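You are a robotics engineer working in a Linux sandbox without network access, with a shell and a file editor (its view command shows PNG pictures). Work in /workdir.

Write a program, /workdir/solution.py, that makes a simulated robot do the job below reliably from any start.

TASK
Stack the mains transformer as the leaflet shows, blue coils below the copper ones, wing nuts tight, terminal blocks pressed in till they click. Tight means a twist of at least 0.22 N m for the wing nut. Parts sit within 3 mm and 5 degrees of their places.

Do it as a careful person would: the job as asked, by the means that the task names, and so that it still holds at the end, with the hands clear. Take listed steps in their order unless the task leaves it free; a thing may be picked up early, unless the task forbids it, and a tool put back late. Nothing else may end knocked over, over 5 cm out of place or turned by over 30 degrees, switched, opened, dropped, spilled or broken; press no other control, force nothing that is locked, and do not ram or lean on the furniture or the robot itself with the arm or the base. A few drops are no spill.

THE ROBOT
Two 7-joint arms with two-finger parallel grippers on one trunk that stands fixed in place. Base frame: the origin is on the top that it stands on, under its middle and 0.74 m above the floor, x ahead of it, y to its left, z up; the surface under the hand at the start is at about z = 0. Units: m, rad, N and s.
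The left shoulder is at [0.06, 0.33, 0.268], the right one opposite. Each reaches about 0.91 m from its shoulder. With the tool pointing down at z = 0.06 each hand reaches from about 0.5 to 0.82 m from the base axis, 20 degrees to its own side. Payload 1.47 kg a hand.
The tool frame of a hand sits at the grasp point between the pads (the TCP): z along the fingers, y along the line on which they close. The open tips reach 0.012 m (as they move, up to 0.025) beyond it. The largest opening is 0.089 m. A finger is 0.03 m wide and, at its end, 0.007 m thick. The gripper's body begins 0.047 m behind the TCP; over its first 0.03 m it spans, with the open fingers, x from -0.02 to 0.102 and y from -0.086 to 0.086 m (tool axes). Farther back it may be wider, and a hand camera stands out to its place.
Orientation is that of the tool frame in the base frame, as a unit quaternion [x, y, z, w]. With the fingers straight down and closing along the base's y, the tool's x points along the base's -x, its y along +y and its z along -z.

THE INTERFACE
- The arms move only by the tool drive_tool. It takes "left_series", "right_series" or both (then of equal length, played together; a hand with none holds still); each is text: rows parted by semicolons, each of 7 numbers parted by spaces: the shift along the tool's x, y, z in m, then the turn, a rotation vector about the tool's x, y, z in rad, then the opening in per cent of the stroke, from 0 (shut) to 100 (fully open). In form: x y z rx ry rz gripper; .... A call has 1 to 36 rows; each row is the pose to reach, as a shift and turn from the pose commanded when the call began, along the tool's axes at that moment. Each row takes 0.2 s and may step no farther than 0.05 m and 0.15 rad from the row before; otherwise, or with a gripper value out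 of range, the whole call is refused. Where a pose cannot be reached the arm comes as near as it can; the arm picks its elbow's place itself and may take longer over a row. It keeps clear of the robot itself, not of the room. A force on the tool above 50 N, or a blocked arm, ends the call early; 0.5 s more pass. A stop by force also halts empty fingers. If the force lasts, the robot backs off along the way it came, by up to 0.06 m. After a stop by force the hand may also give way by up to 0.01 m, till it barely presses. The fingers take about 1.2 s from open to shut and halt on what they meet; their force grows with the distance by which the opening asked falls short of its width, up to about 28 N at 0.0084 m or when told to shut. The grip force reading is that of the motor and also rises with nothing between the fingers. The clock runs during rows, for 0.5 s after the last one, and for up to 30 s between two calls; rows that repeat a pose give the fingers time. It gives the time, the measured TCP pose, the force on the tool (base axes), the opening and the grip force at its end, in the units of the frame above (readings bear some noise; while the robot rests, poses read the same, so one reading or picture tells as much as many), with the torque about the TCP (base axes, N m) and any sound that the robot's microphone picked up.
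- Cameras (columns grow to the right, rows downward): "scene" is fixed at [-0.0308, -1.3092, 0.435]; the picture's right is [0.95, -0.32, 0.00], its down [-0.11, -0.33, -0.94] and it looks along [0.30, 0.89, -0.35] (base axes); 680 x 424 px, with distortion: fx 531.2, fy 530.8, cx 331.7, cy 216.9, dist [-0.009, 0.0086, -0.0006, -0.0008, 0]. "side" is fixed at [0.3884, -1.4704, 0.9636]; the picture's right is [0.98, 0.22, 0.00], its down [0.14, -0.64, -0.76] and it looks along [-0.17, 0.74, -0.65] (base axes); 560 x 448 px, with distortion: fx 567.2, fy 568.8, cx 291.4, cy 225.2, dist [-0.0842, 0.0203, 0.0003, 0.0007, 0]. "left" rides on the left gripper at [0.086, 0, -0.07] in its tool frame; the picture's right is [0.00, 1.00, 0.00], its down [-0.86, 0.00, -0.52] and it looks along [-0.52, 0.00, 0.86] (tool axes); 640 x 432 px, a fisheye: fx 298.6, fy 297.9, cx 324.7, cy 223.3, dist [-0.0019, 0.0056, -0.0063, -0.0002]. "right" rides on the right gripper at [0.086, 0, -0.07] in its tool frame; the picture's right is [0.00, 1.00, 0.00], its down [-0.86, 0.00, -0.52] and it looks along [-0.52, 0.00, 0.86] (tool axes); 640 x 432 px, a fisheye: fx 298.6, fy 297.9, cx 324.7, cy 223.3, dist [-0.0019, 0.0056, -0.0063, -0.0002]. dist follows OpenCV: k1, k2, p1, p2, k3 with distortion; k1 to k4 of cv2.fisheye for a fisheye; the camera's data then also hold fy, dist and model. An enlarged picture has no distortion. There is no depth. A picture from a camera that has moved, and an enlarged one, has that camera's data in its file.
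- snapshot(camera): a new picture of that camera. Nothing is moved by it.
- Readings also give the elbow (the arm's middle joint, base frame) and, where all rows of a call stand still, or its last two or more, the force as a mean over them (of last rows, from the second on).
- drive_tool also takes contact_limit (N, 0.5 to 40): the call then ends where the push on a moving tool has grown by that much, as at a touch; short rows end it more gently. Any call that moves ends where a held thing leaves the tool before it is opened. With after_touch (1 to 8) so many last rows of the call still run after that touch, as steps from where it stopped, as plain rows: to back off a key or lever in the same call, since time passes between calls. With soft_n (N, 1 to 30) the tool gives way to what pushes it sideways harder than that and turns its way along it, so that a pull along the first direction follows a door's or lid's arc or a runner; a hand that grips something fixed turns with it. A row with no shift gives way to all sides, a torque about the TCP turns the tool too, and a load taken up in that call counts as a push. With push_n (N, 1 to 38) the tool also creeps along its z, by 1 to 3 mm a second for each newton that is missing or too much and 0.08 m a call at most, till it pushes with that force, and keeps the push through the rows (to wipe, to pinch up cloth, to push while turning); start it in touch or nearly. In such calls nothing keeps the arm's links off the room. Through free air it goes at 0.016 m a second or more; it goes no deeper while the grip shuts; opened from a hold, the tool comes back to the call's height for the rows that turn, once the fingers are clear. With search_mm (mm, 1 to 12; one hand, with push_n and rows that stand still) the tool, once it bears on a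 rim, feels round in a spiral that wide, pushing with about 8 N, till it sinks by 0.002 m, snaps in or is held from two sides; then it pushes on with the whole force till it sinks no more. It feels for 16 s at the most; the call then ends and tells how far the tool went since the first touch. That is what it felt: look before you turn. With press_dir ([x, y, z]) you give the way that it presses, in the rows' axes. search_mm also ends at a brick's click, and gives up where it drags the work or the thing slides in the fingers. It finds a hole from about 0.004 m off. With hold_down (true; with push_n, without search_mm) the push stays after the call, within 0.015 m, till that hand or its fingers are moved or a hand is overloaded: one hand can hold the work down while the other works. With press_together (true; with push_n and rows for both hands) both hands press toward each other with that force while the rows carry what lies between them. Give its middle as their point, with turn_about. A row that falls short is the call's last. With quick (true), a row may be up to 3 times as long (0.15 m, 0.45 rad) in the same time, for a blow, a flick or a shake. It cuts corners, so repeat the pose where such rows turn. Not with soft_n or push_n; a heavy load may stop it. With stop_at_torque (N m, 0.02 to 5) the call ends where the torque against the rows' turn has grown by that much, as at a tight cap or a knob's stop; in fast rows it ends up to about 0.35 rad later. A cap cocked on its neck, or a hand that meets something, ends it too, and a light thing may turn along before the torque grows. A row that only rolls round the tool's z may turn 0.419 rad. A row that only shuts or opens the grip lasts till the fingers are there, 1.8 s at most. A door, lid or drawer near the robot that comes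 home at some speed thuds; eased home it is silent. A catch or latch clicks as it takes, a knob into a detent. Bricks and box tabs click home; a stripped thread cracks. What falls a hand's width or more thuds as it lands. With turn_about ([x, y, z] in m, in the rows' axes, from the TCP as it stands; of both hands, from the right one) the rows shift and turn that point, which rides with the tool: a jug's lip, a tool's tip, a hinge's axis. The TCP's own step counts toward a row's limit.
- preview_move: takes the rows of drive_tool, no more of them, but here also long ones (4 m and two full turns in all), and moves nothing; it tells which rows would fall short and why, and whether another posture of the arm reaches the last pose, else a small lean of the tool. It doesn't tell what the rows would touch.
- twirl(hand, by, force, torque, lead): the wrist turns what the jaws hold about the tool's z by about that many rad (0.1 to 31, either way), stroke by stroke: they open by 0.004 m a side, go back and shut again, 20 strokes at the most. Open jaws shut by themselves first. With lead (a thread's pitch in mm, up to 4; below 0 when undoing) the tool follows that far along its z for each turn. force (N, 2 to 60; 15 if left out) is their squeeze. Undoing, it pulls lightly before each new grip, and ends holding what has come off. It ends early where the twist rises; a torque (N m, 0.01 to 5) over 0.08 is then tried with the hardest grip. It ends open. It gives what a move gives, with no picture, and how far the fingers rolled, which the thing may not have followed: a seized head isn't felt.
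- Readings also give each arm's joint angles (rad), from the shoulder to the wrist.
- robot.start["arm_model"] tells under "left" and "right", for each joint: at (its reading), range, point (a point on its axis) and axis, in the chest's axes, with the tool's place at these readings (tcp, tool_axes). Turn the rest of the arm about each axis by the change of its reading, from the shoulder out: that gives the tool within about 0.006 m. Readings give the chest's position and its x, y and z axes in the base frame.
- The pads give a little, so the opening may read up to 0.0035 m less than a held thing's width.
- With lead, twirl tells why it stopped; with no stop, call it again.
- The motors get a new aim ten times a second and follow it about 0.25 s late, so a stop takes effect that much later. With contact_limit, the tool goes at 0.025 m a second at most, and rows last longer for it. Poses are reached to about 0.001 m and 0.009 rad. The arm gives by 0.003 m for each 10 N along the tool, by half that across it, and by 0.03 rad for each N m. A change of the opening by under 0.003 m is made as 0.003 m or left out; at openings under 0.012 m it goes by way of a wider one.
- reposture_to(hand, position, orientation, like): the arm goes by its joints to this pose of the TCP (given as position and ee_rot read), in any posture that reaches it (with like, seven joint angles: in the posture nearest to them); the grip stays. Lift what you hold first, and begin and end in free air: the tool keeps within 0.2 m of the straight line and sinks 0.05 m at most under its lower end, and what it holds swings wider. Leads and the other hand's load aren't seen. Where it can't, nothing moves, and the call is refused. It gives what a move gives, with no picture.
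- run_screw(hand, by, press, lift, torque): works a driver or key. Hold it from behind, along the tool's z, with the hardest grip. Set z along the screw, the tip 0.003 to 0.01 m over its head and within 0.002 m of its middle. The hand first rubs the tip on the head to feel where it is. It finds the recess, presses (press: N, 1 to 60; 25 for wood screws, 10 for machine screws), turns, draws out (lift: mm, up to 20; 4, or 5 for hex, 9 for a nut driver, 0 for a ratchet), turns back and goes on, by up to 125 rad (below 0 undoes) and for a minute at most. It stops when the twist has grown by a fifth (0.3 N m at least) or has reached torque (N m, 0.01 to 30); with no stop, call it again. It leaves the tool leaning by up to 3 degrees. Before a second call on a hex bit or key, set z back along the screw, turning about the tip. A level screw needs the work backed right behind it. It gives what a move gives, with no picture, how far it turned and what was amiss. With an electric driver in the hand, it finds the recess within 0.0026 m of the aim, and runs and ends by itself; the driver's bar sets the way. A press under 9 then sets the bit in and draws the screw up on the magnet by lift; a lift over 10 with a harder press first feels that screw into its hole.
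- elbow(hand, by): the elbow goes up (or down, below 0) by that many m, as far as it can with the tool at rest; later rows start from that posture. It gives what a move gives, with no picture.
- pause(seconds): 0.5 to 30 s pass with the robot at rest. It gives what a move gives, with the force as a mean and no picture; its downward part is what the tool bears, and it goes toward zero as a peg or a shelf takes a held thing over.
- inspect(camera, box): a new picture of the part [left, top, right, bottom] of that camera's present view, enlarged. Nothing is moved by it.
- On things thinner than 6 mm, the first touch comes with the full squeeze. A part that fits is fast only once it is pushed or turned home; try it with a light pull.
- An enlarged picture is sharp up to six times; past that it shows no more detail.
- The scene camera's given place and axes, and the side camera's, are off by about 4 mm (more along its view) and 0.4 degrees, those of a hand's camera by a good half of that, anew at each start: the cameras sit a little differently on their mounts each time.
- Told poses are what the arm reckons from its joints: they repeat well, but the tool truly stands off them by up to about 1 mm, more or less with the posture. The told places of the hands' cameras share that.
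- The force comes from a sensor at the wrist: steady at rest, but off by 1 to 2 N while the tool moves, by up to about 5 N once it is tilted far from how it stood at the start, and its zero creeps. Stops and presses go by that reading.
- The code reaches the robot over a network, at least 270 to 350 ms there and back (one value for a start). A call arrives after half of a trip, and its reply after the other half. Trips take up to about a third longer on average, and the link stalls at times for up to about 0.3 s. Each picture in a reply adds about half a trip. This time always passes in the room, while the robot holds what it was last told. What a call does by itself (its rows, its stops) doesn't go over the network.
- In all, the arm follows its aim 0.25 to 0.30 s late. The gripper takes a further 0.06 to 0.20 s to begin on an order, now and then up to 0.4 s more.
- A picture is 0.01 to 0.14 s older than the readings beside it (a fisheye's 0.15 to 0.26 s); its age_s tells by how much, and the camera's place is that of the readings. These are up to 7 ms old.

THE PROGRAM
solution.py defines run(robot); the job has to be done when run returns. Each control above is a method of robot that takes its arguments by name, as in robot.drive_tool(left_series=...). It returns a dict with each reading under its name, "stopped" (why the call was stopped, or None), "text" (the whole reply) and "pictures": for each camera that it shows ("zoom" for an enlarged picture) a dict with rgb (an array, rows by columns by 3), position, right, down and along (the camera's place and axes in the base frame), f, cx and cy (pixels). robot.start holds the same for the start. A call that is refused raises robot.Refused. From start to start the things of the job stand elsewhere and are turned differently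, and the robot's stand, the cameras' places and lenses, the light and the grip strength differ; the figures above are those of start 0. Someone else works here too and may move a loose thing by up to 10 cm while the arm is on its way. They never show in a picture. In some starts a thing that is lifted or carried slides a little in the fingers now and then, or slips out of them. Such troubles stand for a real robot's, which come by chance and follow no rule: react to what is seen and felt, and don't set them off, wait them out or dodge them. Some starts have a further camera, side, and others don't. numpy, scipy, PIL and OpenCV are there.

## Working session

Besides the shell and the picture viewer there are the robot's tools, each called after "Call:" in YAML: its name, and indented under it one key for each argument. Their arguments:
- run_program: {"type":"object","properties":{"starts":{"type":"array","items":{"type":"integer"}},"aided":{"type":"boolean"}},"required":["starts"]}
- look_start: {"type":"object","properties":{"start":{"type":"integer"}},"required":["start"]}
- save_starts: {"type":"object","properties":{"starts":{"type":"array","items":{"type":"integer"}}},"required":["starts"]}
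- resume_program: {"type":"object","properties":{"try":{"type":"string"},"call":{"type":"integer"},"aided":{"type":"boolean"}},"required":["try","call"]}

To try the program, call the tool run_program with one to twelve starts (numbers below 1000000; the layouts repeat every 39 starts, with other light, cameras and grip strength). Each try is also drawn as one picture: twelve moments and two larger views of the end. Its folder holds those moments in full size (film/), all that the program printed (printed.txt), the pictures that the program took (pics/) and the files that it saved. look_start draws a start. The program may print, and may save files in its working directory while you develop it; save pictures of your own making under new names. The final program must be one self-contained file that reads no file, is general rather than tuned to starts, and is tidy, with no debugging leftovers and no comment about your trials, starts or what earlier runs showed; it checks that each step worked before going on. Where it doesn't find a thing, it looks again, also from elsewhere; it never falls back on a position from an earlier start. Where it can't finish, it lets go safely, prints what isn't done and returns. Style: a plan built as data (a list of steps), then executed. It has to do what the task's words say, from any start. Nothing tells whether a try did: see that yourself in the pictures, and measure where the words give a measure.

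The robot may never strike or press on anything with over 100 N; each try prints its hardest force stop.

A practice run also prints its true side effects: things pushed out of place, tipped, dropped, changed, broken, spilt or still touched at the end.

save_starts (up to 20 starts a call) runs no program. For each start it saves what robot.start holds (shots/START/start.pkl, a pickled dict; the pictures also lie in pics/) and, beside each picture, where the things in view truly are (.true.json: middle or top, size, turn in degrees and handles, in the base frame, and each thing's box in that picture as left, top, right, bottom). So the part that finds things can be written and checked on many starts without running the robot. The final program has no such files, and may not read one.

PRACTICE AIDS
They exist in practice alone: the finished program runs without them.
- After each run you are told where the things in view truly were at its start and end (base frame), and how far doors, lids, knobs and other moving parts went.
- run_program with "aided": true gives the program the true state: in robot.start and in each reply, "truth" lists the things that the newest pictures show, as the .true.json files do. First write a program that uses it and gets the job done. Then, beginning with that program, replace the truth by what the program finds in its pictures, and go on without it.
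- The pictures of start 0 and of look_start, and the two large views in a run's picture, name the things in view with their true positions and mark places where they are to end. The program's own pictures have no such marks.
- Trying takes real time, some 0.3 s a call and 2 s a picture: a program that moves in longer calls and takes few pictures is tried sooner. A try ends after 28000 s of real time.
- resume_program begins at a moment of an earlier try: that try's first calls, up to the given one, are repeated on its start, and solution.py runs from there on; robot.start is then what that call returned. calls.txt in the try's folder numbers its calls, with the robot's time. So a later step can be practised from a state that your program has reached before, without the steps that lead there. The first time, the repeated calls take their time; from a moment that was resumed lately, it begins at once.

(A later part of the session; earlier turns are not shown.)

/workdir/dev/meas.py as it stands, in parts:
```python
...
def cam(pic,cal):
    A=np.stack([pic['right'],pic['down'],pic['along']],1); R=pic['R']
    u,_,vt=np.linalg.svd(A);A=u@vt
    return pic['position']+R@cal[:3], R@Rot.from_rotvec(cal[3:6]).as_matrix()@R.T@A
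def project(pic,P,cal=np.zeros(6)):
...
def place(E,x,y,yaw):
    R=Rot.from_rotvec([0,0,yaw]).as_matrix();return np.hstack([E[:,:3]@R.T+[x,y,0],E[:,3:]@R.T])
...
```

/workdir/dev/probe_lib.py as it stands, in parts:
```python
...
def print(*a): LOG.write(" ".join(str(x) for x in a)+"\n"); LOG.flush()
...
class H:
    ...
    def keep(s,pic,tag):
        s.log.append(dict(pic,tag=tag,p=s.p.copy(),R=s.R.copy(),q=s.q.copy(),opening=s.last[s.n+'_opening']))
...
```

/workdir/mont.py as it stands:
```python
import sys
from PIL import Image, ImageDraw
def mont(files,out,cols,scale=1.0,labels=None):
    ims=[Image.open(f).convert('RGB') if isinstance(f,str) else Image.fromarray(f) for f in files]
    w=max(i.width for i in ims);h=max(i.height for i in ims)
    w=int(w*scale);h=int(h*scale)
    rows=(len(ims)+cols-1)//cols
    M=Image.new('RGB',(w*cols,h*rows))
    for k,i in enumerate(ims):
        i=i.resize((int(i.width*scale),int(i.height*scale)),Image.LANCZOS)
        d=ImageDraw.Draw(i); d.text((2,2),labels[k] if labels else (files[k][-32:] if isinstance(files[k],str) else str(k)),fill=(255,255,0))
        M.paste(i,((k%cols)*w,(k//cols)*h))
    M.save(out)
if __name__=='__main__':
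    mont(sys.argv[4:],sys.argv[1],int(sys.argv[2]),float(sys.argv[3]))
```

View /workdir/pics/m1.png

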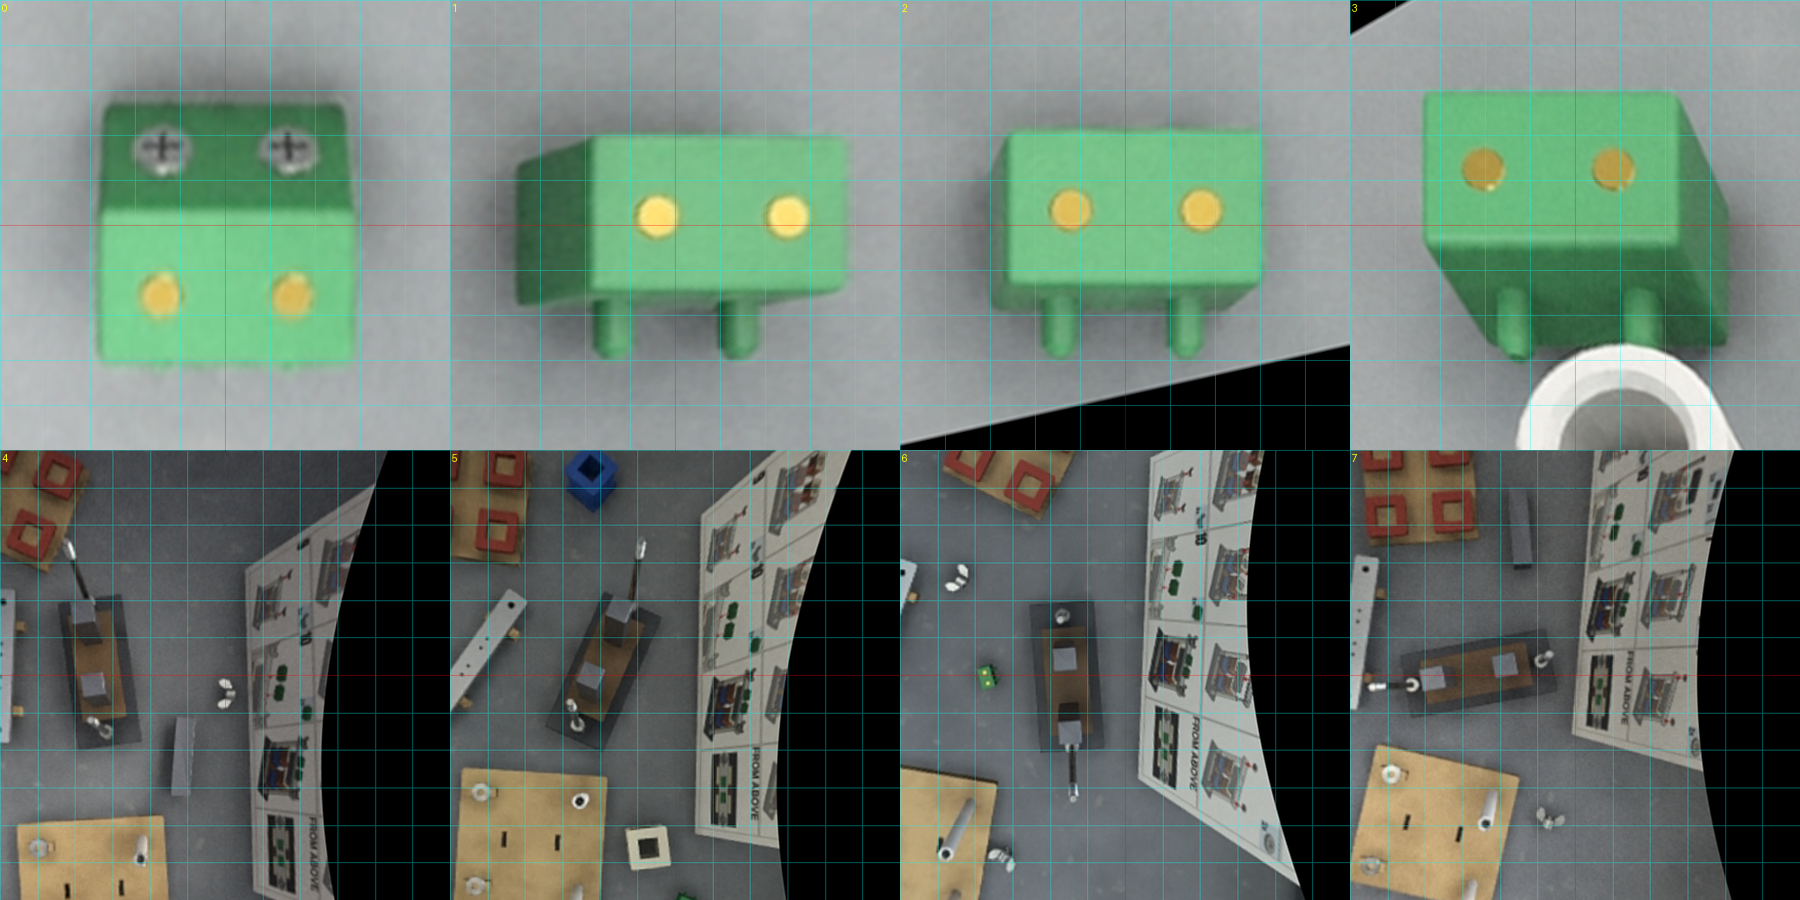

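```bash
cd /workdir; cat > src/a_geometry.py <<'E'
"""Stacks the mains transformer as its leaflet shows.

The hand cameras survey the bench and every thing is found by fitting a wire model to the
pictures. PLAN lists the leaflet's steps. Each part is looked at again just before it is taken,
measured in the fingers above its seat, lowered under force control and checked in its place.
A part that lies on its side, or that no hand can take straight to its seat, is first set down
on a free spot. Lengths are in metres; part drawings are written in millimetres.
"""
import itertools
import math
from dataclasses import dataclass, field

import cv2
import numpy as np
from scipy.spatial.transform import Rotation

MM = 0.001
X, Y, Z = 0, 1, 2
QUARTER = math.pi / 2


class Trouble(Exception):
    """A step did not work out."""


# ---------------------------------------------------------------- poses (4 x 4 matrices)

def shift(x=0.0, y=0.0, z=0.0):
    pose = np.eye(4)
    pose[:3, 3] = x, y, z
    return pose


def turn(axis, angle):
    pose = np.eye(4)
    i, j = (axis + 1) % 3, (axis + 2) % 3
    pose[i, i] = pose[j, j] = math.cos(angle)
    pose[j, i] = math.sin(angle)
    pose[i, j] = -pose[j, i]
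    return pose


def make_pose(rotation, position):
    pose = shift(*position)
    pose[:3, :3] = rotation
    return pose


def inverse(pose):
    return make_pose(pose[:3, :3].T, -pose[:3, :3].T @ pose[:3, 3])


def to_world(pose, points):
    return points @ pose[:3, :3].T + pose[:3, 3]


def to_local(pose, points):
    return (points - pose[:3, 3]) @ pose[:3, :3]


def from_twist(twist):
    return make_pose(Rotation.from_rotvec(twist[3:]).as_matrix(), twist[:3])


def to_twist(pose):
    return np.concatenate([pose[:3, 3], Rotation.from_matrix(pose[:3, :3]).as_rotvec()])


def raised(pose, height):
    return shift(z=height) @ pose


def angle_between(a, b):
    return math.acos(np.clip((np.sum(a[:3, :3] * b[:3, :3]) - 1) / 2, -1, 1))


def gap_between(a, b):
    return float(np.hypot(*(a[:2, 3] - b[:2, 3])))


def unit(vectors):
    return vectors / np.maximum(np.linalg.norm(vectors, axis=-1, keepdims=True), 1e-12)


def wrapped(angle):
    return (angle + math.pi) % (2 * math.pi) - math.pi


def tool_pose(position, heading, lean=0.0):
    """Fingers down with the camera toward heading; a lean above 0 raises the camera's side."""
    return shift(*position) @ turn(Z, heading) @ turn(X, math.pi) @ turn(Y, lean)


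E
cat > src/b_shapes.py <<'E'
# ---------------------------------------------------------------- drawings of the things

def line(start, end, pitch):
    """Edge samples (point, direction) that keep off the corners."""
    start, end = np.array(start, float), np.array(end, float)
    length = np.linalg.norm(end - start)
    inset = min(0.2, 3.5 / length)
    steps = np.linspace(inset, 1 - inset, max(2, round(length / pitch)))[:, None]
    return np.hstack([(start + steps * (end - start)) * MM, 0 * steps + (end - start) / length])


def chain(corners, pitch):
    return np.vstack([line(a, b, pitch) for a, b in zip(corners, corners[1:])])


def oblong(x, y, z, length, width, pitch):
    signs = ((1, 1), (-1, 1), (-1, -1), (1, -1), (1, 1))
    return chain([(x + i * length / 2, y + j * width / 2, z) for i, j in signs], pitch)


def uprights(x, low, high, length, width, pitch):
    corners = [(x + i * length / 2, j * width / 2) for i in (1, -1) for j in (1, -1)]
    return np.vstack([line((*corner, low), (*corner, high), pitch) for corner in corners])


def cuboid(length, width, height, pitch):
    return np.vstack([oblong(0, 0, height / 2, length, width, pitch),
                      oblong(0, 0, -height / 2, length, width, pitch),
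                      uprights(0, -height / 2, height / 2, length, width, pitch)])


def circle(x, y, z, radius, count, axis=Z):
    angles = np.linspace(0, 2 * math.pi, count, endpoint=False)
    spokes = np.roll(np.stack([0 * angles, np.cos(angles), np.sin(angles)], 1), axis, 1)
    return np.hstack([((x, y, z) + radius * spokes) * MM, np.cross(np.eye(3)[axis], spokes)])


def box(x, y, z, length, width, height):
    """A solid: middle, half sizes, and whether it is a cylinder about z."""
    return (*(MM * np.array([x, y, z, length / 2, width / 2, height / 2])), 0)


def drum(x, y, z, diameter, height):
    return (*box(x, y, z, diameter, diameter, height)[:6], 1)


def square_ring(height):
    return ([box(s * 18.82, 0, 0, 12.35, 50, height) for s in (1, -1)]
            + [box(0, s * 18.82, 0, 50, 12.35, height) for s in (1, -1)])


def symmetries(count, flips=False, axis=Z):
    turns = [turn(axis, 2 * math.pi * k / count) for k in range(count)]
    return turns + ([t @ turn((axis + 1) % 3, math.pi) for t in turns] if flips else [])


@dataclass
class Rest:
    """A way in which a thing lies on a level top, and the face that it then shows from above."""
    pose: np.ndarray
    level: float
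    period: float
    face: list


def rest(height, level, period, face, tip=np.eye(4)):
    return Rest(raised(tip, height * MM), level * MM, period, np.array(face, float) * MM)


@dataclass
class Shape:
    solids: list
    edges: list
    colour: str = "grey"
    rests: list = field(default_factory=list)
    rods: list = field(default_factory=list)        # cylinders about z: x, y, low, high, radius
    alike: list = field(default_factory=list)       # turns after which it is the same
    grips: list = field(default_factory=list)       # closing axis, width, middle of the contact
    bite: float = 0.0                               # how far the tips should pass that middle

    def __post_init__(self):
        self.solids = np.array(self.solids)
        self.edges = np.vstack(self.edges)
        self.radius = float(np.max(np.linalg.norm(abs(self.solids[:, :3]) + self.solids[:, 3:6], axis=1)))

    def outline(self, eye):
        """The edge samples, with the sides of the cylinders as seen from eye."""
        samples = [self.edges]
        for x, y, low, high, radius in self.rods:
            away = np.array([x, y]) - eye[:2] / MM
            sine = min(radius / max(np.linalg.norm(away), 1e-6), 0.9)
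            ahead = unit(away)
            across = np.array([-ahead[1], ahead[0]]) * math.sqrt(1 - sine * sine)
            for side in (across, -across):
                foot = (x, y) + radius * (side - sine * ahead)
                samples.append(line((*foot, low), (*foot, high), max(1.2, (high - low) / 14)))
        return np.vstack(samples)


def grip(axis, width, middle=(0, 0, 0)):
    return np.array(axis, float), width * MM, np.array(middle, float) * MM


def round_grips(width, height):
    return [grip((math.cos(a), math.sin(a), 0), width, (0, 0, height)) for a in np.arange(12) * math.pi / 12]


def spots(*pairs):
    """The given points of a face with their mirror images."""
    return [(i * x, j * y) for x, y in pairs for i in (1, -1) for j in (1, -1)]


PLATE_TOP, LEG_TOP, COLLAR_TOP, STUD_TOP, BAR_TOP = 34.0, 103.0, 33.0, 150.0, 135.0
LEG, STUD, SOCKET = 38.0, 81.0, 21.0
BOARD_TOP = 10 * MM
ON_SIDE = turn(X, QUARTER)
RING_FACE = spots((19, 19), (19, 6), (6, 19))
RING_GRIPS = [grip((1, 0, 0), 50), grip((0, 1, 0), 50)]
WING = [(8.2, -7.2), (17.1, -2.85), (19.4, 4.7), (16.0, 10.5), (10.9, 8.55), (7.3, 2.1)]
LEAFLET_SLOPE = turn(Y, -math.radians(58))


def coil(colour):
    edges = [oblong(0, 0, z, side, side, 3) for z in (14, -14) for side in (50, 25.3)]
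    return Shape(square_ring(28), edges, colour, [rest(14, 28, QUARTER, RING_FACE)],
                 alike=symmetries(4, True), grips=RING_GRIPS, bite=12 * MM)


SHAPES = {
    "core": Shape(
        [box(0, 0, 3.5, 194, 84, 7), box(0, 0, 20, 124, 30, 26), box(0, 0, 33, 132, 54, 2)]
        + [solid for s in (1, -1) for solid in (box(s * LEG, 0, 68.5, 24, 24, 69), drum(s * STUD, 0, 20, 18, 26),
                                               drum(s * STUD, 0, 91.5, 8, 117))],
        [oblong(0, 0, 6.7, 194, 84, 7), oblong(0, 0, PLATE_TOP, 131.6, 53.6, 4)]
        + [edge for s in (1, -1) for edge in (oblong(s * LEG, 0, LEG_TOP, 23.4, 23.4, 2.5),
                                              uprights(s * LEG, 36, 101, 23.7, 23.7, 8),
                                              oblong(s * LEG, 0, PLATE_TOP, 24, 24, 5),
                                              circle(s * STUD, 0, 32.6, 8.7, 14))],
        "brown", [rest(0, PLATE_TOP, math.pi, spots((5, 5), (5, 20), (16, 12), (30, 21), (58, 21)))],
        rods=[(s * STUD, 0, low, high, 3.9) for s in (1, -1) for low, high in ((40, 128), (130, 150))],
        alike=symmetries(2)),
    "leaflet": Shape([box(148.5, 0, -50, 297, 420, 100)], [oblong(148.5, 0, 0, 297, 420, 8)],
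                     rests=[rest(1, 0, 2 * math.pi, [], LEAFLET_SLOPE)]),
    "board": Shape(
        [box(0, 0, 5, 180, 190, 10)] + [box(s * 60, -65, 14, 12, 36, 8) for s in (1, -1)],
        [oblong(0, 0, 10, 180, 190, 7)] + [oblong(0, s * 35, 10, 20, 6, 2) for s in (1, -1)],
        "wood", [rest(0, 10, math.pi, spots((20, 10), (70, 10), (20, 80), (80, 85)))], alike=symmetries(1)),
    "spacer": Shape(
        square_ring(6), [oblong(0, 0, z, side, side, 3) for z in (3, -3) for side in (50, 25.3)],
        "red", [rest(3, 6, QUARTER, RING_FACE)], alike=symmetries(4, True), grips=RING_GRIPS, bite=4.5 * MM),
    "blue coil": coil("blue"),
    "copper coil": coil("pale"),
    "yoke": Shape(
        [box(0, 0, 0, 100, 24, 24)], [cuboid(99.7, 23.7, 23.7, 3)],
        "grey", [rest(12, 24, math.pi, spots((10, 6), (25, 6), (42, 6)))], alike=symmetries(4, True, X),
        grips=[grip((0, 1, 0), 24), grip((0, 0, 1), 24)], bite=9 * MM),
    "bar": Shape(
        [box(0, 0, 0, 194, 30, 8)],
        [oblong(0, 0, z, 194, 30, 4) for z in (4, -4)]
        + [circle(s * x, 0, z, radius, count) for s in (1, -1) for z in (4, -4)
           for x, radius, count in ((STUD, 4.5, 20), (SOCKET - 7, 2.05, 10), (SOCKET + 7, 2.05, 10))],
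        "grey", [rest(4, 8, math.pi, spots((5, 8), (45, 8), (70, 8)))], alike=symmetries(2, True),
        grips=[grip((0, 1, 0), 30)], bite=5.5 * MM),
    "sleeve": Shape(
        [drum(0, 0, 0, 15, 94)], [circle(0, 0, z, radius, 20) for z in (47, -47) for radius in (7.45, 4.8)],
        "grey", [rest(47, 94, 0, spots((4.3, 4.3)))], rods=[(0, 0, -47, 47, 7.5)],
        alike=symmetries(24, True), grips=round_grips(15, 36) + round_grips(15, -36), bite=11 * MM),
    "washer": Shape(
        [drum(0, 0, 0, 24, 3)], [circle(0, 0, z, radius, count) for z in (1.5, -1.5)
                                 for radius, count in ((11.6, 32), (4.6, 20))],
        "grey", [rest(1.5, 3, 0, spots((6, 6)))], alike=symmetries(24, True),
        grips=round_grips(24, 0), bite=4 * MM),
    "nut": Shape(
        [drum(0, 0, -4.6, 16, 11.8)] + [solid for s in (1, -1) for solid in (
            box(s * 12.3, 0, -0.3, 8.6, 3.2, 5), box(s * 14.3, 0, 4.5, 7.6, 3.2, 8))],
        [chain([(s * x, y, z) for x, z in WING], 1.4) for s in (1, -1) for y in (1.6, -1.6)]
        + [circle(0, 0, z, radius, count) for z in (-10.5, 1.3) for radius, count in ((7.7, 22), (4.3, 12))],
        "grey", [rest(8, 9.6, 2 * math.pi, [(s * 14, -y) for s in (1, -1) for y in (0, 5)], ON_SIDE),
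                 rest(10.5, 11.8, math.pi, spots((4, 4)))],
        rods=[(0, 0, -10.5, 1.3, 8)], alike=symmetries(2), grips=[grip((1, 0, 0), 38.8, (0, 0, 4.7))],
        bite=9 * MM),
    "terminal": Shape(
        [box(0, 0, 0, 28, 18, 16)] + [drum(s * 7, 0, -11.5, 3.8, 7) for s in (1, -1)],
        [cuboid(27.7, 17.7, 15.7, 1.8)] + [circle(s * 7, 0, 8.3, 2.9, 10) for s in (1, -1)]
        + [circle(s * 7, 9.1, -0.5, 2.1, 8, Y) for s in (1, -1)],
        "green", [rest(9, 18, 2 * math.pi, spots((2, 5), (11, 5)), ON_SIDE)],
        rods=[(s * 7, 0, -14, -8, 1.9) for s in (1, -1)], alike=symmetries(1),
        grips=[grip((1, 0, 0), 28)], bite=6 * MM),
}


@dataclass(eq=False)
class Thing:
    kind: str
    pose: np.ndarray
    score: float = 0.0

    @property
    def shape(self):
        return SHAPES[self.kind]


def distance_to(solids, points):
    """Signed distance of points to the nearest of the solids, all in the solids' frame."""
    offset = abs(points[..., None, :] - solids[:, :3])
    over = offset - solids[:, 3:6]
    is_round = solids[:, 6] > 0
    over[..., 0] = np.where(is_round, np.hypot(offset[..., 0], offset[..., 1]) - solids[:, 3], over[..., 0])
    over[..., 1] = np.where(is_round, -1.0, over[..., 1])
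    return (np.linalg.norm(np.maximum(over, 0), axis=-1) + np.minimum(over.max(-1), 0)).min(-1)


def hidden_by(solids, eye, points, skin):
    """Whether the sight line from eye to each point passes a solid thinned by skin."""
    origin = eye - solids[:, :3]
    ray = (points - eye)[:, None, :] + 1e-12
    half = np.maximum(solids[:, 3:6] - skin, 1e-5)
    one, other = (-half - origin) / ray, (half - origin) / ray
    enter, leave = np.minimum(one, other).max(-1), np.maximum(one, other).min(-1)
    a = (ray[..., :2] ** 2).sum(-1)
    b = (ray[..., :2] * origin[:, :2]).sum(-1)
    root = b * b - a * ((origin[:, :2] ** 2).sum(-1) - half[:, 0] ** 2)
    chord = np.sqrt(np.maximum(root, 0))
    is_round = solids[:, 6] > 0
    enter = np.where(is_round, np.maximum(enter, (-b - chord) / a), enter)
    leave = np.where(is_round, np.minimum(leave, (-b + chord) / a), leave)
    return (np.maximum(enter, 0) < np.minimum(leave, 1)).any(1)


def tip_reach(opening):
    """How far the finger tips stand beyond the TCP; the linkage swings them out as they close."""
    return math.sqrt(0.055 ** 2 - (opening / 2 - 0.0089) ** 2) - 0.0257


def hand_solids(opening):
    """Fingers and body in the tool frame, as far as they hide things from the hand's camera."""
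    y, z = opening / 2 / MM, tip_reach(opening) / MM
    solids = [box(0, 0, -95, 42, 108, 110)]
    for s in (1, -1):
        solids += [box(0, s * (y + 3.5), z - 23.5, 32, 7, 47), box(0, s * (y + 7), z - 36, 22, 14, 38),
                   box(0, s * (y + 14), z - 70, 30, 44, 56)]
    return np.array(solids)


E
cat > src/c_vision.py <<'E'
# ---------------------------------------------------------------- pictures and model fitting

EDGE_FLOOR = 3.0                    # grey levels a pixel at which an edge counts by half
ON_TOP = np.array([5 * MM, 5 * MM, 0.05 * MM, 0.001, 0.001, 0.2])
LOOSE = np.array([5 * MM, 5 * MM, 3 * MM, 0.2, 0.2, 0.2])
MOUNT_PLAY = np.array([2.5 * MM] * 3 + [0.004] * 3)


def sample(image, pixels):
    flat = pixels.reshape(-1, 2).astype(np.float32)
    padded = np.pad(flat, ((0, -len(flat) % 1024), (0, 0))).reshape(-1, 1024, 2)
    values = cv2.remap(image, padded, None, cv2.INTER_LINEAR)
    return values.reshape(-1, image.shape[2])[:len(flat)].reshape(*pixels.shape[:-1], -1)


def edge_field(image, blur):
    """Edge strength (0 to 1) times the cosine and sine of twice the edge's direction."""
    smooth = cv2.GaussianBlur(image, (0, 0), blur)
    gx, gy = (cv2.Sobel(smooth, cv2.CV_32F, *order) * (max(blur, 1.0) / 8) for order in ((1, 0), (0, 1)))
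    xx, yy, xy = (gx * gx).mean(2), (gy * gy).mean(2), (gx * gy).mean(2)
    return np.dstack([yy - xx, -2 * xy]) / (xx + yy + EDGE_FLOOR ** 2)[..., None]


def doubled(directions):
    x, y = directions[..., 0], directions[..., 1]
    return np.stack([x * x - y * y, 2 * x * y], -1)


def colour_match(image, colour):
    """How well white-balanced pixels fit a named colour, from 0 to 1."""
    red, green, blue = np.moveaxis(np.log(image + 4), -1, 0)
    warm, leafy = red - blue, green - (red + blue) / 2
    margin = {
        "red": lambda: np.minimum(red - green - 0.45, -leafy - 0.15),
        "blue": lambda: np.minimum(-warm - 0.6, blue - green - 0.35),
        "green": lambda: leafy - 0.3,
        "wood": lambda: np.minimum(warm - 0.25, leafy + 0.05),
        "brown": lambda: np.minimum(warm - 0.25, leafy + 0.12),
        "pale": lambda: np.minimum(0.35 - np.hypot(warm - 0.08, 2 * leafy), green - 4.75),
        "grey": lambda: 0.35 - np.hypot(warm, 2 * leafy),
    }[colour]()
    return np.clip(0.5 + margin / 0.2, 0, 1)


class Picture:
    """A picture of a hand's camera. The hand holds the correction of the camera's mount."""

    def __init__(self, data, hand):
        self.data, self.hand = data, hand
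        self.tool, self.opening = hand.pose, hand.opening
        self.image = data["rgb"].astype(np.float32)
        axes = Rotation.from_matrix(np.stack([data["right"], data["down"], data["along"]], 1)).as_matrix()
        self.told_mount = inverse(self.tool) @ make_pose(axes, data["position"])
        self.cache = {}

    @property
    def camera(self):
        return self.tool @ self.hand.mount_error @ self.told_mount

    def project(self, points):
        data = self.data
        local = to_local(self.camera, points)
        if data.get("model") == "fisheye":
            off_axis = np.maximum(np.hypot(local[..., 0], local[..., 1]), 1e-9)
            angle = np.minimum(np.arctan2(off_axis, local[..., 2]), 1.3)
            scale = angle * np.polyval([*data["dist"][::-1], 1], angle ** 2) / off_axis
        else:
            scale = 1 / np.maximum(local[..., 2], 1e-3)
        return local[..., :2] * scale[..., None] * (data["f"], data.get("fy", data["f"])) + (data["cx"], data["cy"])

    def inside(self, pixels):
        height, width = self.image.shape[:2]
        within = (pixels > 3).all(-1) & (pixels < (width - 4, height - 4)).all(-1)
        if self.data.get("model") == "fisheye":
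            within &= np.linalg.norm(pixels - (self.data["cx"], self.data["cy"]), axis=-1) < self.data["f"]
        return within

    def pixel_size(self, point):
        return np.linalg.norm(point - self.camera[:3, 3]) / self.data["f"]

    def directions(self, points, tangents):
        pixels = self.project(points)
        return pixels, unit(self.project(points + 1e-4 * tangents) - pixels)

    def filtered(self, function, blur):
        blur = 0.7 * 1.5 ** max(0, round(math.log(max(blur, 0.7) / 0.7, 1.5)))
        if (function, blur) not in self.cache:
            self.cache[function, blur] = function(self.image, blur)
        return self.cache[function, blur]

    def balanced(self, pixels):
        """Colours at the pixels, with the cast of the picture's grey parts taken out."""
        if "cast" not in self.cache:
            colours = self.image[::4, ::4].reshape(-1, 3) + 1
            grey = colours[(colours.max(1) < 1.35 * colours.min(1)) & (colours.min(1) > 40)]
            self.cache["cast"] = np.median(grey / grey.mean(1, keepdims=True), 0) if len(grey) > 500 else 1
        return (sample(self.image, pixels) / self.cache["cast"]).astype(np.float32)

    def unhidden(self, points, others, skin=-1 * MM):
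        eye = self.camera[:3, 3]
        free = self.inside(self.project(points))
        for solids, pose in [(hand_solids(self.opening), self.tool)] + [(t.shape.solids, t.pose) for t in others]:
            free &= ~hidden_by(solids, to_local(pose, eye), to_local(pose, points), skin)
        return free

    def visible_edges(self, shape, pose, others):
        eye = to_local(pose, self.camera[:3, 3])
        edges = shape.outline(eye)
        edges = edges[~hidden_by(shape.solids, eye, edges[:, :3], 0.45 * MM)]
        return edges[self.unhidden(to_world(pose, edges[:, :3]), others, -0.5 * MM)]


def blurred(image, blur):
    return cv2.GaussianBlur(image, (0, 0), blur)


def nearest_edges(picture, points, tangents, reach):
    """For each model sample: the edge found across it, the way across, and whether there is one."""
    pixels, along = picture.directions(points, tangents)
    across = along[:, ::-1] * (-1, 1)
    span = max(1.5, reach / picture.pixel_size(points.mean(0)))
    step = max(0.5, span / 8)
    offsets = np.arange(-math.ceil(span / step) - 2, math.ceil(span / step) + 3) * step
    grid = (pixels[:, None, None] + offsets[:, None, None] * across[:, None, None]
            + np.arange(-2, 3)[:, None] * max(1.0, step) * along[:, None, None])
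    profile = sample(picture.filtered(blurred, step), grid).mean(2)
    slope = np.sqrt(((profile[:, 2:] - profile[:, :-2]) ** 2).mean(2))
    before, peak, after = slope[:, :-2], slope[:, 1:-1], slope[:, 2:]
    offsets = offsets[2:-2]
    merit = ((peak >= before) & (peak > after)) * peak / (peak + 12) * np.exp(-0.7 * (offsets / span) ** 2)
    best = (np.arange(len(points)), merit.argmax(1))
    fine = 0.5 * (before - after)[best] / np.minimum((before - 2 * peak + after)[best], -1e-6)
    found = (merit[best] > 0) & (peak[best] > 2.0)
    return pixels + across * (offsets[best[1]] + step * np.clip(fine, -1, 1))[:, None], across, found


def edge_equations(picture, shape, pose, others, reach):
    """Distances (m) from the model's edges to the seen ones, their points, and their gradients."""
    edges = picture.visible_edges(shape, pose, others)
    if len(edges) < 6:
        return np.zeros(0), np.zeros((0, 3)), np.zeros((0, 3))
    points = to_world(pose, edges[:, :3])
    seen, across, found = nearest_edges(picture, points, edges[:, 3:] @ pose[:3, :3].T, reach)
    pixels = picture.project(points)
    gradient = np.stack([((picture.project(points + 1e-5 * e) - pixels) * across).sum(1) for e in np.eye(3)], 1) / 1e-5
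    scale = np.linalg.norm(gradient, axis=1)
    return (((seen - pixels) * across).sum(1) / scale)[found], points[found], (gradient / scale[:, None])[found]


def twist_rows(frame, points, gradient):
    local = gradient @ frame[:3, :3]
    return np.hstack([local, np.cross(to_local(frame, points), local)])


def refine(shape, pose, pictures, others, play=ON_TOP, axes=np.eye(3), reach=2 * MM, calibrate=False):
    """Moves the model onto the pictures' edges, within play along axes; may fit the mount too."""
    start = make_pose(axes, pose[:3, 3])
    hand = pictures[0].hand
    play = np.concatenate([play, MOUNT_PLAY if calibrate else np.full(6, 1e-9)])
    twist = np.concatenate([np.zeros(6), to_twist(hand.mount_error) if calibrate else np.zeros(6)])
    body = inverse(start) @ pose
    for stage in np.repeat(np.geomspace(reach, min(reach, 0.45 * MM), 4), 2):
        normal, pull = np.diag(play ** -2.0), -twist * play ** -2.0
        for picture in pictures:
            miss, points, gradient = edge_equations(picture, shape, pose, others, stage)
            rows = np.hstack([twist_rows(make_pose(axes, pose[:3, 3]), points, gradient),
                              -twist_rows(picture.tool, points, gradient)])
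            noise = max(stage / 3, 0.4 * picture.pixel_size(pose[:3, 3]))
            weights = 0.25 / (noise ** 2 + miss ** 2)
            normal += rows.T @ (rows * weights[:, None])
            pull += rows.T @ (miss * weights)
        twist += play * np.linalg.solve(normal * np.outer(play, play), pull * play)
        pose = start @ from_twist(twist[:6]) @ body
        if calibrate:
            hand.mount_error = from_twist(twist[6:])
    return pose


def support(shape, pose, pictures, others):
    """How much of the model's visible outline the pictures bear out, from 0 to 1."""
    votes = []
    for picture in pictures:
        edges = picture.visible_edges(shape, pose, others)
        if len(edges):
            pixels, along = picture.directions(to_world(pose, edges[:, :3]), edges[:, 3:] @ pose[:3, :3].T)
            strengths = picture.filtered(edge_field, 0.2 * MM / picture.pixel_size(pose[:3, 3]))
            votes += list((sample(strengths, pixels) * doubled(along)).sum(1))
    return float(np.sum(votes) / max(len(votes), 30))


def sweep(shape, pose, pictures, others, spans, step, axes=np.eye(3)):
    """The best pose on a grid that runs over spans (three shifts, three turns) along axes."""
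    steps = [step] * 3 + [min(1.2 * step / shape.radius, 0.12)] * 3
    ticks = [np.arange(-round(span / s), round(span / s) + 1) * s for span, s in zip(spans, steps)]
    shifts = np.array(list(itertools.product(*ticks[:3]))) @ axes.T
    best = (-1.0, pose)
    for angles in itertools.product(*ticks[3:]):
        turned = make_pose(Rotation.from_rotvec(axes @ angles).as_matrix() @ pose[:3, :3], pose[:3, 3])
        total, count = np.zeros(len(shifts)), 0
        for picture in pictures:
            edges = picture.visible_edges(shape, turned, others)
            edges = edges[::1 + len(edges) // 150]
            if len(edges):
                points = to_world(turned, edges[:, :3])
                along = picture.directions(points, edges[:, 3:] @ turned[:3, :3].T)[1]
                strengths = picture.filtered(edge_field, 0.4 * step / picture.pixel_size(pose[:3, 3]))
                total += (sample(strengths, picture.project(points + shifts[:, None])) * doubled(along)).sum((1, 2))
                count += len(edges)
        scores = total / max(count, 30)
        if scores.max() > best[0]:
            best = (scores.max(), shift(*shifts[scores.argmax()]) @ turned)
    return best[1]


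def face_colour(shape, lying, pose, pictures, others):
    """How well the colour of the thing's upper face fits."""
    points = to_world(pose @ inverse(lying.pose), np.c_[lying.face, np.full(len(lying.face), lying.level)])
    votes = [vote for picture in pictures for vote in
             colour_match(picture.balanced(picture.project(points)), shape.colour)[picture.unhidden(points, others)]]
    return float(np.mean(votes)) if votes else 0.0


def face_template(shape, lying, heading, cell):
    """The upper face's edges and colour as a correlation kernel."""
    pose = turn(Z, heading) @ lying.pose
    eye = to_local(pose, np.array([0.0, 1e-3, 5.0]))
    edges = shape.outline(eye)
    edges = edges[~hidden_by(shape.solids, eye, edges[:, :3], 0.45 * MM)]
    points, tangents = to_world(pose, edges[:, :3]), edges[:, 3:] @ pose[:3, :3].T
    level = (abs(points[:, 2] - lying.level) < 2.5 * MM) & (abs(tangents[:, 2]) < 0.5)
    half = math.ceil(np.linalg.norm(points[level, :2], axis=1).max() / cell) + 1
    kernel = np.zeros((2 * half + 1, 2 * half + 1, 3), np.float32)
    columns, rows = np.rint(points[level, :2] / cell + half).astype(int).T
    np.add.at(kernel[..., :2], (rows, columns), doubled(unit(tangents[level, :2])) / level.sum())
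    columns, rows = np.rint(lying.face @ turn(Z, heading)[:2, :2].T / cell + half).astype(int).T
    np.add.at(kernel[..., 2], (rows, columns), 0.5 / len(rows))
    return kernel


def detect(kind, lying, floor, picture, area, others, count):
    """Likely poses of a kind lying on a floor, from its upper face; area is x, y from and to."""
    shape = SHAPES[kind]
    cell = float(np.clip(shape.radius / 25, 1.0 * MM, 2.5 * MM))
    margin = shape.radius + 2 * cell
    xs, ys = (np.arange(area[k] - margin, area[k + 2] + margin, cell) for k in (X, Y))
    plane = np.dstack([*np.meshgrid(xs, ys), np.full((len(ys), len(xs)), floor + lying.level)])
    pixels = picture.project(plane)
    view = blurred(picture.balanced(pixels), 0.5)
    layers = np.dstack([edge_field(view, 1.0), colour_match(view, shape.colour) - 1])
    layers = np.where(picture.inside(pixels)[..., None], layers, (0, 0, -1)).astype(np.float32)
    best, headings = np.full(plane.shape[:2], -1.0), np.zeros(plane.shape[:2])
    for heading in np.arange(0, lying.period + 1e-6, min(2.2 * cell / shape.radius, 0.15)):
        kernel = face_template(shape, lying, heading, cell)
        scores = np.pad(cv2.matchTemplate(layers, kernel, cv2.TM_CCORR), len(kernel) // 2, constant_values=-1)
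        headings[scores > best] = heading
        best = np.maximum(best, scores)
    best[(plane[..., :2] < area[:2]).any(2) | (plane[..., :2] > area[2:]).any(2)] = -1
    poses = []
    while len(poses) < count and best.max() > 0.15:
        peak = np.unravel_index(best.argmax(), best.shape)
        best[np.linalg.norm(plane - plane[peak], axis=2) < max(0.012, 0.3 * shape.radius)] = -1
        pose = shift(*plane[peak][:2], floor) @ turn(Z, headings[peak]) @ lying.pose
        if all(distance_to(t.shape.solids, to_local(t.pose, pose[:3, 3])) > -1 * MM for t in others):
            poses.append(pose)
    return poses


E
cat > dev/off.py <<'E'
import sys,pickle,time;sys.path+=['/workdir','/workdir/dev']
import glob
src=''.join(open(f).read() for f in sorted(glob.glob('/workdir/src/*.py')))
exec(compile(src,'/workdir/all.py','exec')); open('/workdir/all.py','w').write(src)
from mont import mont
np.set_printoptions(suppress=True,precision=2,linewidth=200)
class FH:
    mount_error=np.eye(4)
def load(f,hand=None):
    h=hand or FH();out=[]
    for d in pickle.load(open(f,'rb')):
        h.pose=make_pose(d['R'],d['p']);h.opening=d['opening']
        if 'mount' in d: h.mount_error=d['mount']
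        p=Picture(d,h);p.tag=d['tag'];out.append(p)
    return out
def draw(pic,things,others=(),k=1,gam=.8,crop=None):
    im=cv2.resize((255*(pic.image/255)**gam).astype(np.uint8),None,fx=k,fy=k,interpolation=cv2.INTER_CUBIC)
    for t in things:
        e=pic.visible_edges(t.shape,t.pose,[o for o in others if o is not t])
        for u in (pic.project(to_world(t.pose,e[:,:3]))+.5)*k-.5: cv2.circle(im,(int(u[0]*16),int(u[1]*16)),16,(255,0,255),-1,cv2.LINE_AA,4)
    return im
NAMES={'transformer core':'core','iron yoke':'yoke','clamp bar':'bar','fibre spacer':'spacer','primary coil':'blue coil','secondary coil':'copper coil','stud sleeve':'sleeve','steel washer':'washer','wing nut':'nut'}
def desc(T): return '%.1f %.1f %.1f yaw %.1f'%(*(T[:3,3]*1e3),math.degrees(math.atan2(T[1,0],T[0,0])))
E
cat > dev/t1.py <<'E'
from off import *
FLOOR={'spacer':.017,'bar':.012,'sleeve':.01,'washer':.018}
for s in map(int,sys.argv[1:]):
    pics=[p for h in('right','left') for p in load(f'runs/007_start{s}/{h}.pkl') if p.tag=='survey']
    truth=pickle.load(open(f'runs/007_start{s}/truth.pkl','rb'));cy=truth[0]['centre'][1]
    t0=time.time();print('start',s)
    for kind in SHAPES:
        if kind=='leaflet':continue
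        sh=SHAPES[kind];ly=sh.rests[0];c=[]
        for p in pics:
            y=p.camera[1,3];area=np.array([0,max(y-.2,cy-.58),.68,min(y+.2,cy+.52)])
            if area[3]-area[1]<.02:continue
            for T in detect(kind,ly,FLOOR.get(kind,0),p,area,[],5):
                T=refine(sh,T,[p],[],reach=3*MM)
                c.append((support(sh,T,[p],[]),face_colour(sh,ly,T,[p],[]),T))
        c.sort(key=lambda a:-(a[0]+a[1]/2));keep=[]
        for a in c:
            if all(gap_between(a[2],b[2])>.02 for b in keep):keep.append(a)
        tr=[np.array(t['centre']) for t in truth if NAMES[t['name']]==kind]
        out=[]
        for a in keep[:len(tr)+3]:
            d=min([np.hypot(*(t[:2]-a[2][:2,3])) for t in tr]+[1])
            out.append('%.2f/%.1f'%a[:2]+(' ok%.0f'%(d*1e3) if d<.01 else ' (%.2f,%.2f)'%tuple(a[2][:2,3])))
        print('  %-11s'%kind,' | '.join(out))
    print(time.time()-t0)
E
python3 dev/t1.py 3 8 13
```

```text
start 3
  core        0.73/0.9 ok3 | 0.13/1.0 (0.30,-0.65) | 0.11/1.0 (0.40,-0.73) | 0.09/1.0 (0.31,-0.78)
  board       0.91/1.0 (0.33,-0.71) | 0.40/0.7 (0.26,-0.72) | 0.36/0.7 (0.40,-0.71)
  spacer      0.81/1.0 ok1 | 0.80/1.0 ok1 | 0.80/1.0 ok1 | 0.75/1.0 ok3 | 0.93/0.0 (0.30,-0.06) | 0.92/0.0 (0.08,-0.65) | 0.90/0.0 (0.03,-0.74)
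  blue coil   0.87/1.0 ok2 | 0.85/1.0 ok2 | 0.83/0.0 (0.03,-0.74) | 0.80/0.0 (0.09,-0.65) | 0.72/0.0 (0.28,-0.18)
  copper coil 0.91/1.0 ok2 | 0.80/1.0 ok4 | 0.87/0.0 (0.31,-0.06) | 0.85/0.0 (0.19,-0.04) | 0.72/0.0 (0.28,-0.18)
  yoke        0.80/1.0 ok4 | 0.63/1.0 (0.57,-0.64) | 0.51/1.0 (0.54,-0.66) | 0.44/1.0 (0.21,-0.38)
  bar         0.87/1.0 ok2 | 0.47/1.0 (0.21,-0.37) | 0.47/1.0 (0.21,-0.48) | 0.45/1.0 (0.11,-0.03)
  sleeve      0.78/1.0 ok3 | 0.64/1.0 ok4 | 0.39/1.0 (0.56,-0.31) | 0.33/1.0 (0.56,-0.42) | 0.32/1.0 (0.48,-0.47)
  washer      0.81/1.0 (0.40,-0.76) | 0.76/1.0 ok2 | 0.68/1.0 ok2 | 0.57/1.0 (0.12,-0.33) | 0.51/1.0 (0.32,-0.36)
  nut         0.65/1.0 (0.50,-0.46) | 0.50/1.0 ok2 | 0.35/1.0 (-0.00,-0.74) | 0.32/1.0 (0.57,-0.61)
  terminal    0.51/1.0 (0.30,-0.86) | 0.39/1.0 (0.06,-0.54)
41.11919903755188
start 8
  core        0.74/0.9 ok4 | 0.18/1.0 (0.30,-0.06) | 0.15/1.0 (0.38,-0.10) | 0.14/1.0 (0.01,-0.43)
  board       0.91/1.0 (0.31,-0.12) | 0.45/0.8 (0.24,-0.12) | 0.32/0.7 (0.38,-0.13)
  spacer      0.84/1.0 ok3 | 0.84/1.0 ok4 | 0.83/1.0 ok4 | 0.83/1.0 ok4 | 0.97/0.0 (0.46,-0.13) | 0.96/0.0 (0.26,-0.29) | 0.93/0.0 (0.39,0.35)
  blue coil   0.88/1.0 ok4 | 0.87/1.0 ok3 | 0.90/0.0 (0.46,-0.13) | 0.89/0.0 (0.26,-0.29) | 0.68/0.0 (0.28,0.36)
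  copper coil 0.90/1.0 ok3 | 0.89/1.0 ok2 | 0.88/0.0 (0.39,0.35) | 0.87/0.0 (0.26,0.45) | 0.26/1.0 (0.56,0.24)
  yoke        0.68/1.0 (0.27,0.15) | 0.65/1.0 (0.22,0.08) | 0.58/1.0 (0.23,0.10) | 0.55/1.0 (0.26,0.13)
  bar         0.93/1.0 ok4 | 0.45/1.0 (0.21,0.07) | 0.45/1.0 (0.26,0.15) | 0.46/1.0 (0.55,0.10)
  sleeve      0.89/1.0 ok2 | 0.83/1.0 ok2 | 0.39/1.0 (0.57,0.19) | 0.37/1.0 (0.23,-0.16) | 0.35/1.0 (0.57,0.30)
  washer      0.86/1.0 (0.37,-0.07) | 0.83/1.0 ok3 | 0.70/1.0 ok2 | 0.61/1.0 (0.36,-0.16) | 0.56/1.0 (0.26,-0.29)
  nut         0.59/1.0 ok1 | 0.56/1.0 (0.18,-0.21) | 0.30/1.0 (0.45,0.18) | 0.29/1.0 (0.60,0.26)
  terminal    0.50/1.0 (0.51,-0.21) | 0.50/1.0 (0.37,-0.35) | 0.31/0.0 (0.26,-0.29)
42.420255184173584
start 13
  core        0.66/1.0 ok1 | 0.15/1.0 (0.35,-0.40) | 0.09/1.0 (0.31,-0.31) | 0.10/1.0 (0.44,-0.31)
  board       0.89/1.0 (0.37,-0.33) | 0.37/0.7 (0.30,-0.33)
  spacer      0.86/1.0 ok1 | 0.86/1.0 ok1 | 0.84/1.0 ok2 | 0.83/1.0 ok3 | 0.94/0.0 (0.44,0.23) | 0.93/0.0 (0.14,-0.42) | 0.92/0.0 (0.14,-0.22)
  blue coil   0.89/1.0 ok2 | 0.85/1.0 ok2 | 0.85/0.0 (0.15,-0.42) | 0.83/0.0 (0.14,-0.22) | 0.80/0.0 (0.35,0.20)
  copper coil 0.85/1.0 ok1 | 0.83/1.0 ok1 | 0.89/0.0 (0.44,0.22) | 0.85/0.0 (0.14,0.20) | 0.31/1.0 (0.27,-0.66)
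  yoke        0.78/1.0 ok2 | 0.60/1.0 (0.17,-0.65) | 0.53/1.0 (0.30,-0.62) | 0.52/1.0 (0.23,-0.02)
  bar         0.92/1.0 ok0 | 0.53/1.0 (0.23,-0.04) | 0.47/1.0 (0.23,-0.01) | 0.45/1.0 (0.22,-0.12)
  sleeve      0.87/1.0 ok1 | 0.75/1.0 ok1 | 0.38/1.0 (0.56,0.03) | 0.34/1.0 (0.19,0.00) | 0.33/1.0 (0.55,-0.07)
  washer      0.93/1.0 ok1 | 0.90/1.0 ok1 | 0.88/1.0 (0.45,-0.27) | 0.81/1.0 (0.44,-0.42) | 0.69/1.0 (0.44,-0.36)
  nut         0.67/1.0 (0.45,-0.35) | 0.58/1.0 ok2 | 0.34/1.0 (0.24,-0.10) | 0.32/1.0 (0.61,-0.02)
  terminal    0.49/1.0 (0.42,-0.20) | 0.43/1.0 (0.30,-0.51)
48.591901540756226
```

```bash
cd /workdir; ls src dev; cat > dev/t2.py <<'E'
from off import *
import cProfile,pstats
ims=[]
for s in (3,8,0,6):
    pics=[p for h in('right','left') for p in load(f'runs/007_start{s}/{h}.pkl') if p.tag=='survey']
    truth=pickle.load(open(f'runs/007_start{s}/truth.pkl','rb'));cy=truth[0]['centre'][1]
    sh=SHAPES['leaflet'];T=shift(.54,cy,0)@sh.rests[0].pose
    near=[p for p in pics if abs(p.camera[1,3]-cy)<.45]
    t=time.time()
    T=sweep(sh,T,near,[],(.06,.25,0,0,0,.14),.006)
    T=refine(sh,T,near,[],np.array([.01,.01,.001,.001,.2,.1]),reach=.01)
    print(s,desc(T),'slope',math.degrees(math.asin(T[2,0])),support(sh,T,near,[]),T[1,3]-cy,time.time()-t)
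    st=pickle.load(open(f'shots/{s}/start.pkl','rb'));h=FH();h.pose=shift(0,0,9);h.opening=.08
    sc=Picture(st['pictures']['scene'],h)
    ims.append(draw(sc,[Thing('leaflet',T)]))
mont(ims,'pics/m1.png',2,.9)
p=pics[2];sh=SHAPES['yoke']
pr=cProfile.Profile();pr.enable()
for kind in('yoke','nut','terminal','bar'):
  sh=SHAPES[kind]
  for T in detect(kind,sh.rests[0],0,p,np.array([0,-.5,.68,-.1]),[],5): refine(sh,T,[p],[],reach=3*MM)
pr.disable();pstats.Stats(pr).sort_stats('tottime').print_stats(6)
E
python3 dev/t2.py | cut -c1-160
```

```text
dev:
cal1.npy
m1.py
meas.py
off.py
probe_lib.py
t1.py

src:
a_geometry.py
b_shapes.py
c_vision.py
3 530.6 -506.9 3.4 yaw 1.7 slope 62.97345205990272 0.9383679655067221 -0.07388902533759795 0.712749719619751
8 533.6 96.7 3.2 yaw -2.0 slope 61.31731591138489 0.8029945449968219 -0.0012985762870368345 0.7621259689331055
0 524.7 -316.9 2.7 yaw -2.5 slope 61.864492696346844 0.9451998924289996 0.07605332743811144 0.7253232002258301
6 511.3 -161.1 3.5 yaw -5.1 slope 61.64356492795486 0.9453346625119529 0.1319182448372406 0.6201348304748535
         128132 function calls in 5.417 seconds

   Ordered by: internal time
   List reduced from 218 to 6 due to restriction <6>

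   ncalls  tottime  percall  cumtime  percall filename:lineno(function)
      204    4.544    0.022    4.544    0.022 {matchTemplate}
     5347    0.215    0.000    0.215    0.000 {method 'reduce' of 'numpy.ufunc' objects}
        4    0.171    0.043    5.159    1.290 /workdir/all.py:577(detect)
      844    0.053    0.000    0.080    0.000 /workdir/all.py:397(project)
      444    0.042    0.000    0.086    0.000 /workdir/all.py:306(hidden_by)
      120    0.032    0.000    0.110    0.001 /workdir/all.py:454(nearest_edges)
```

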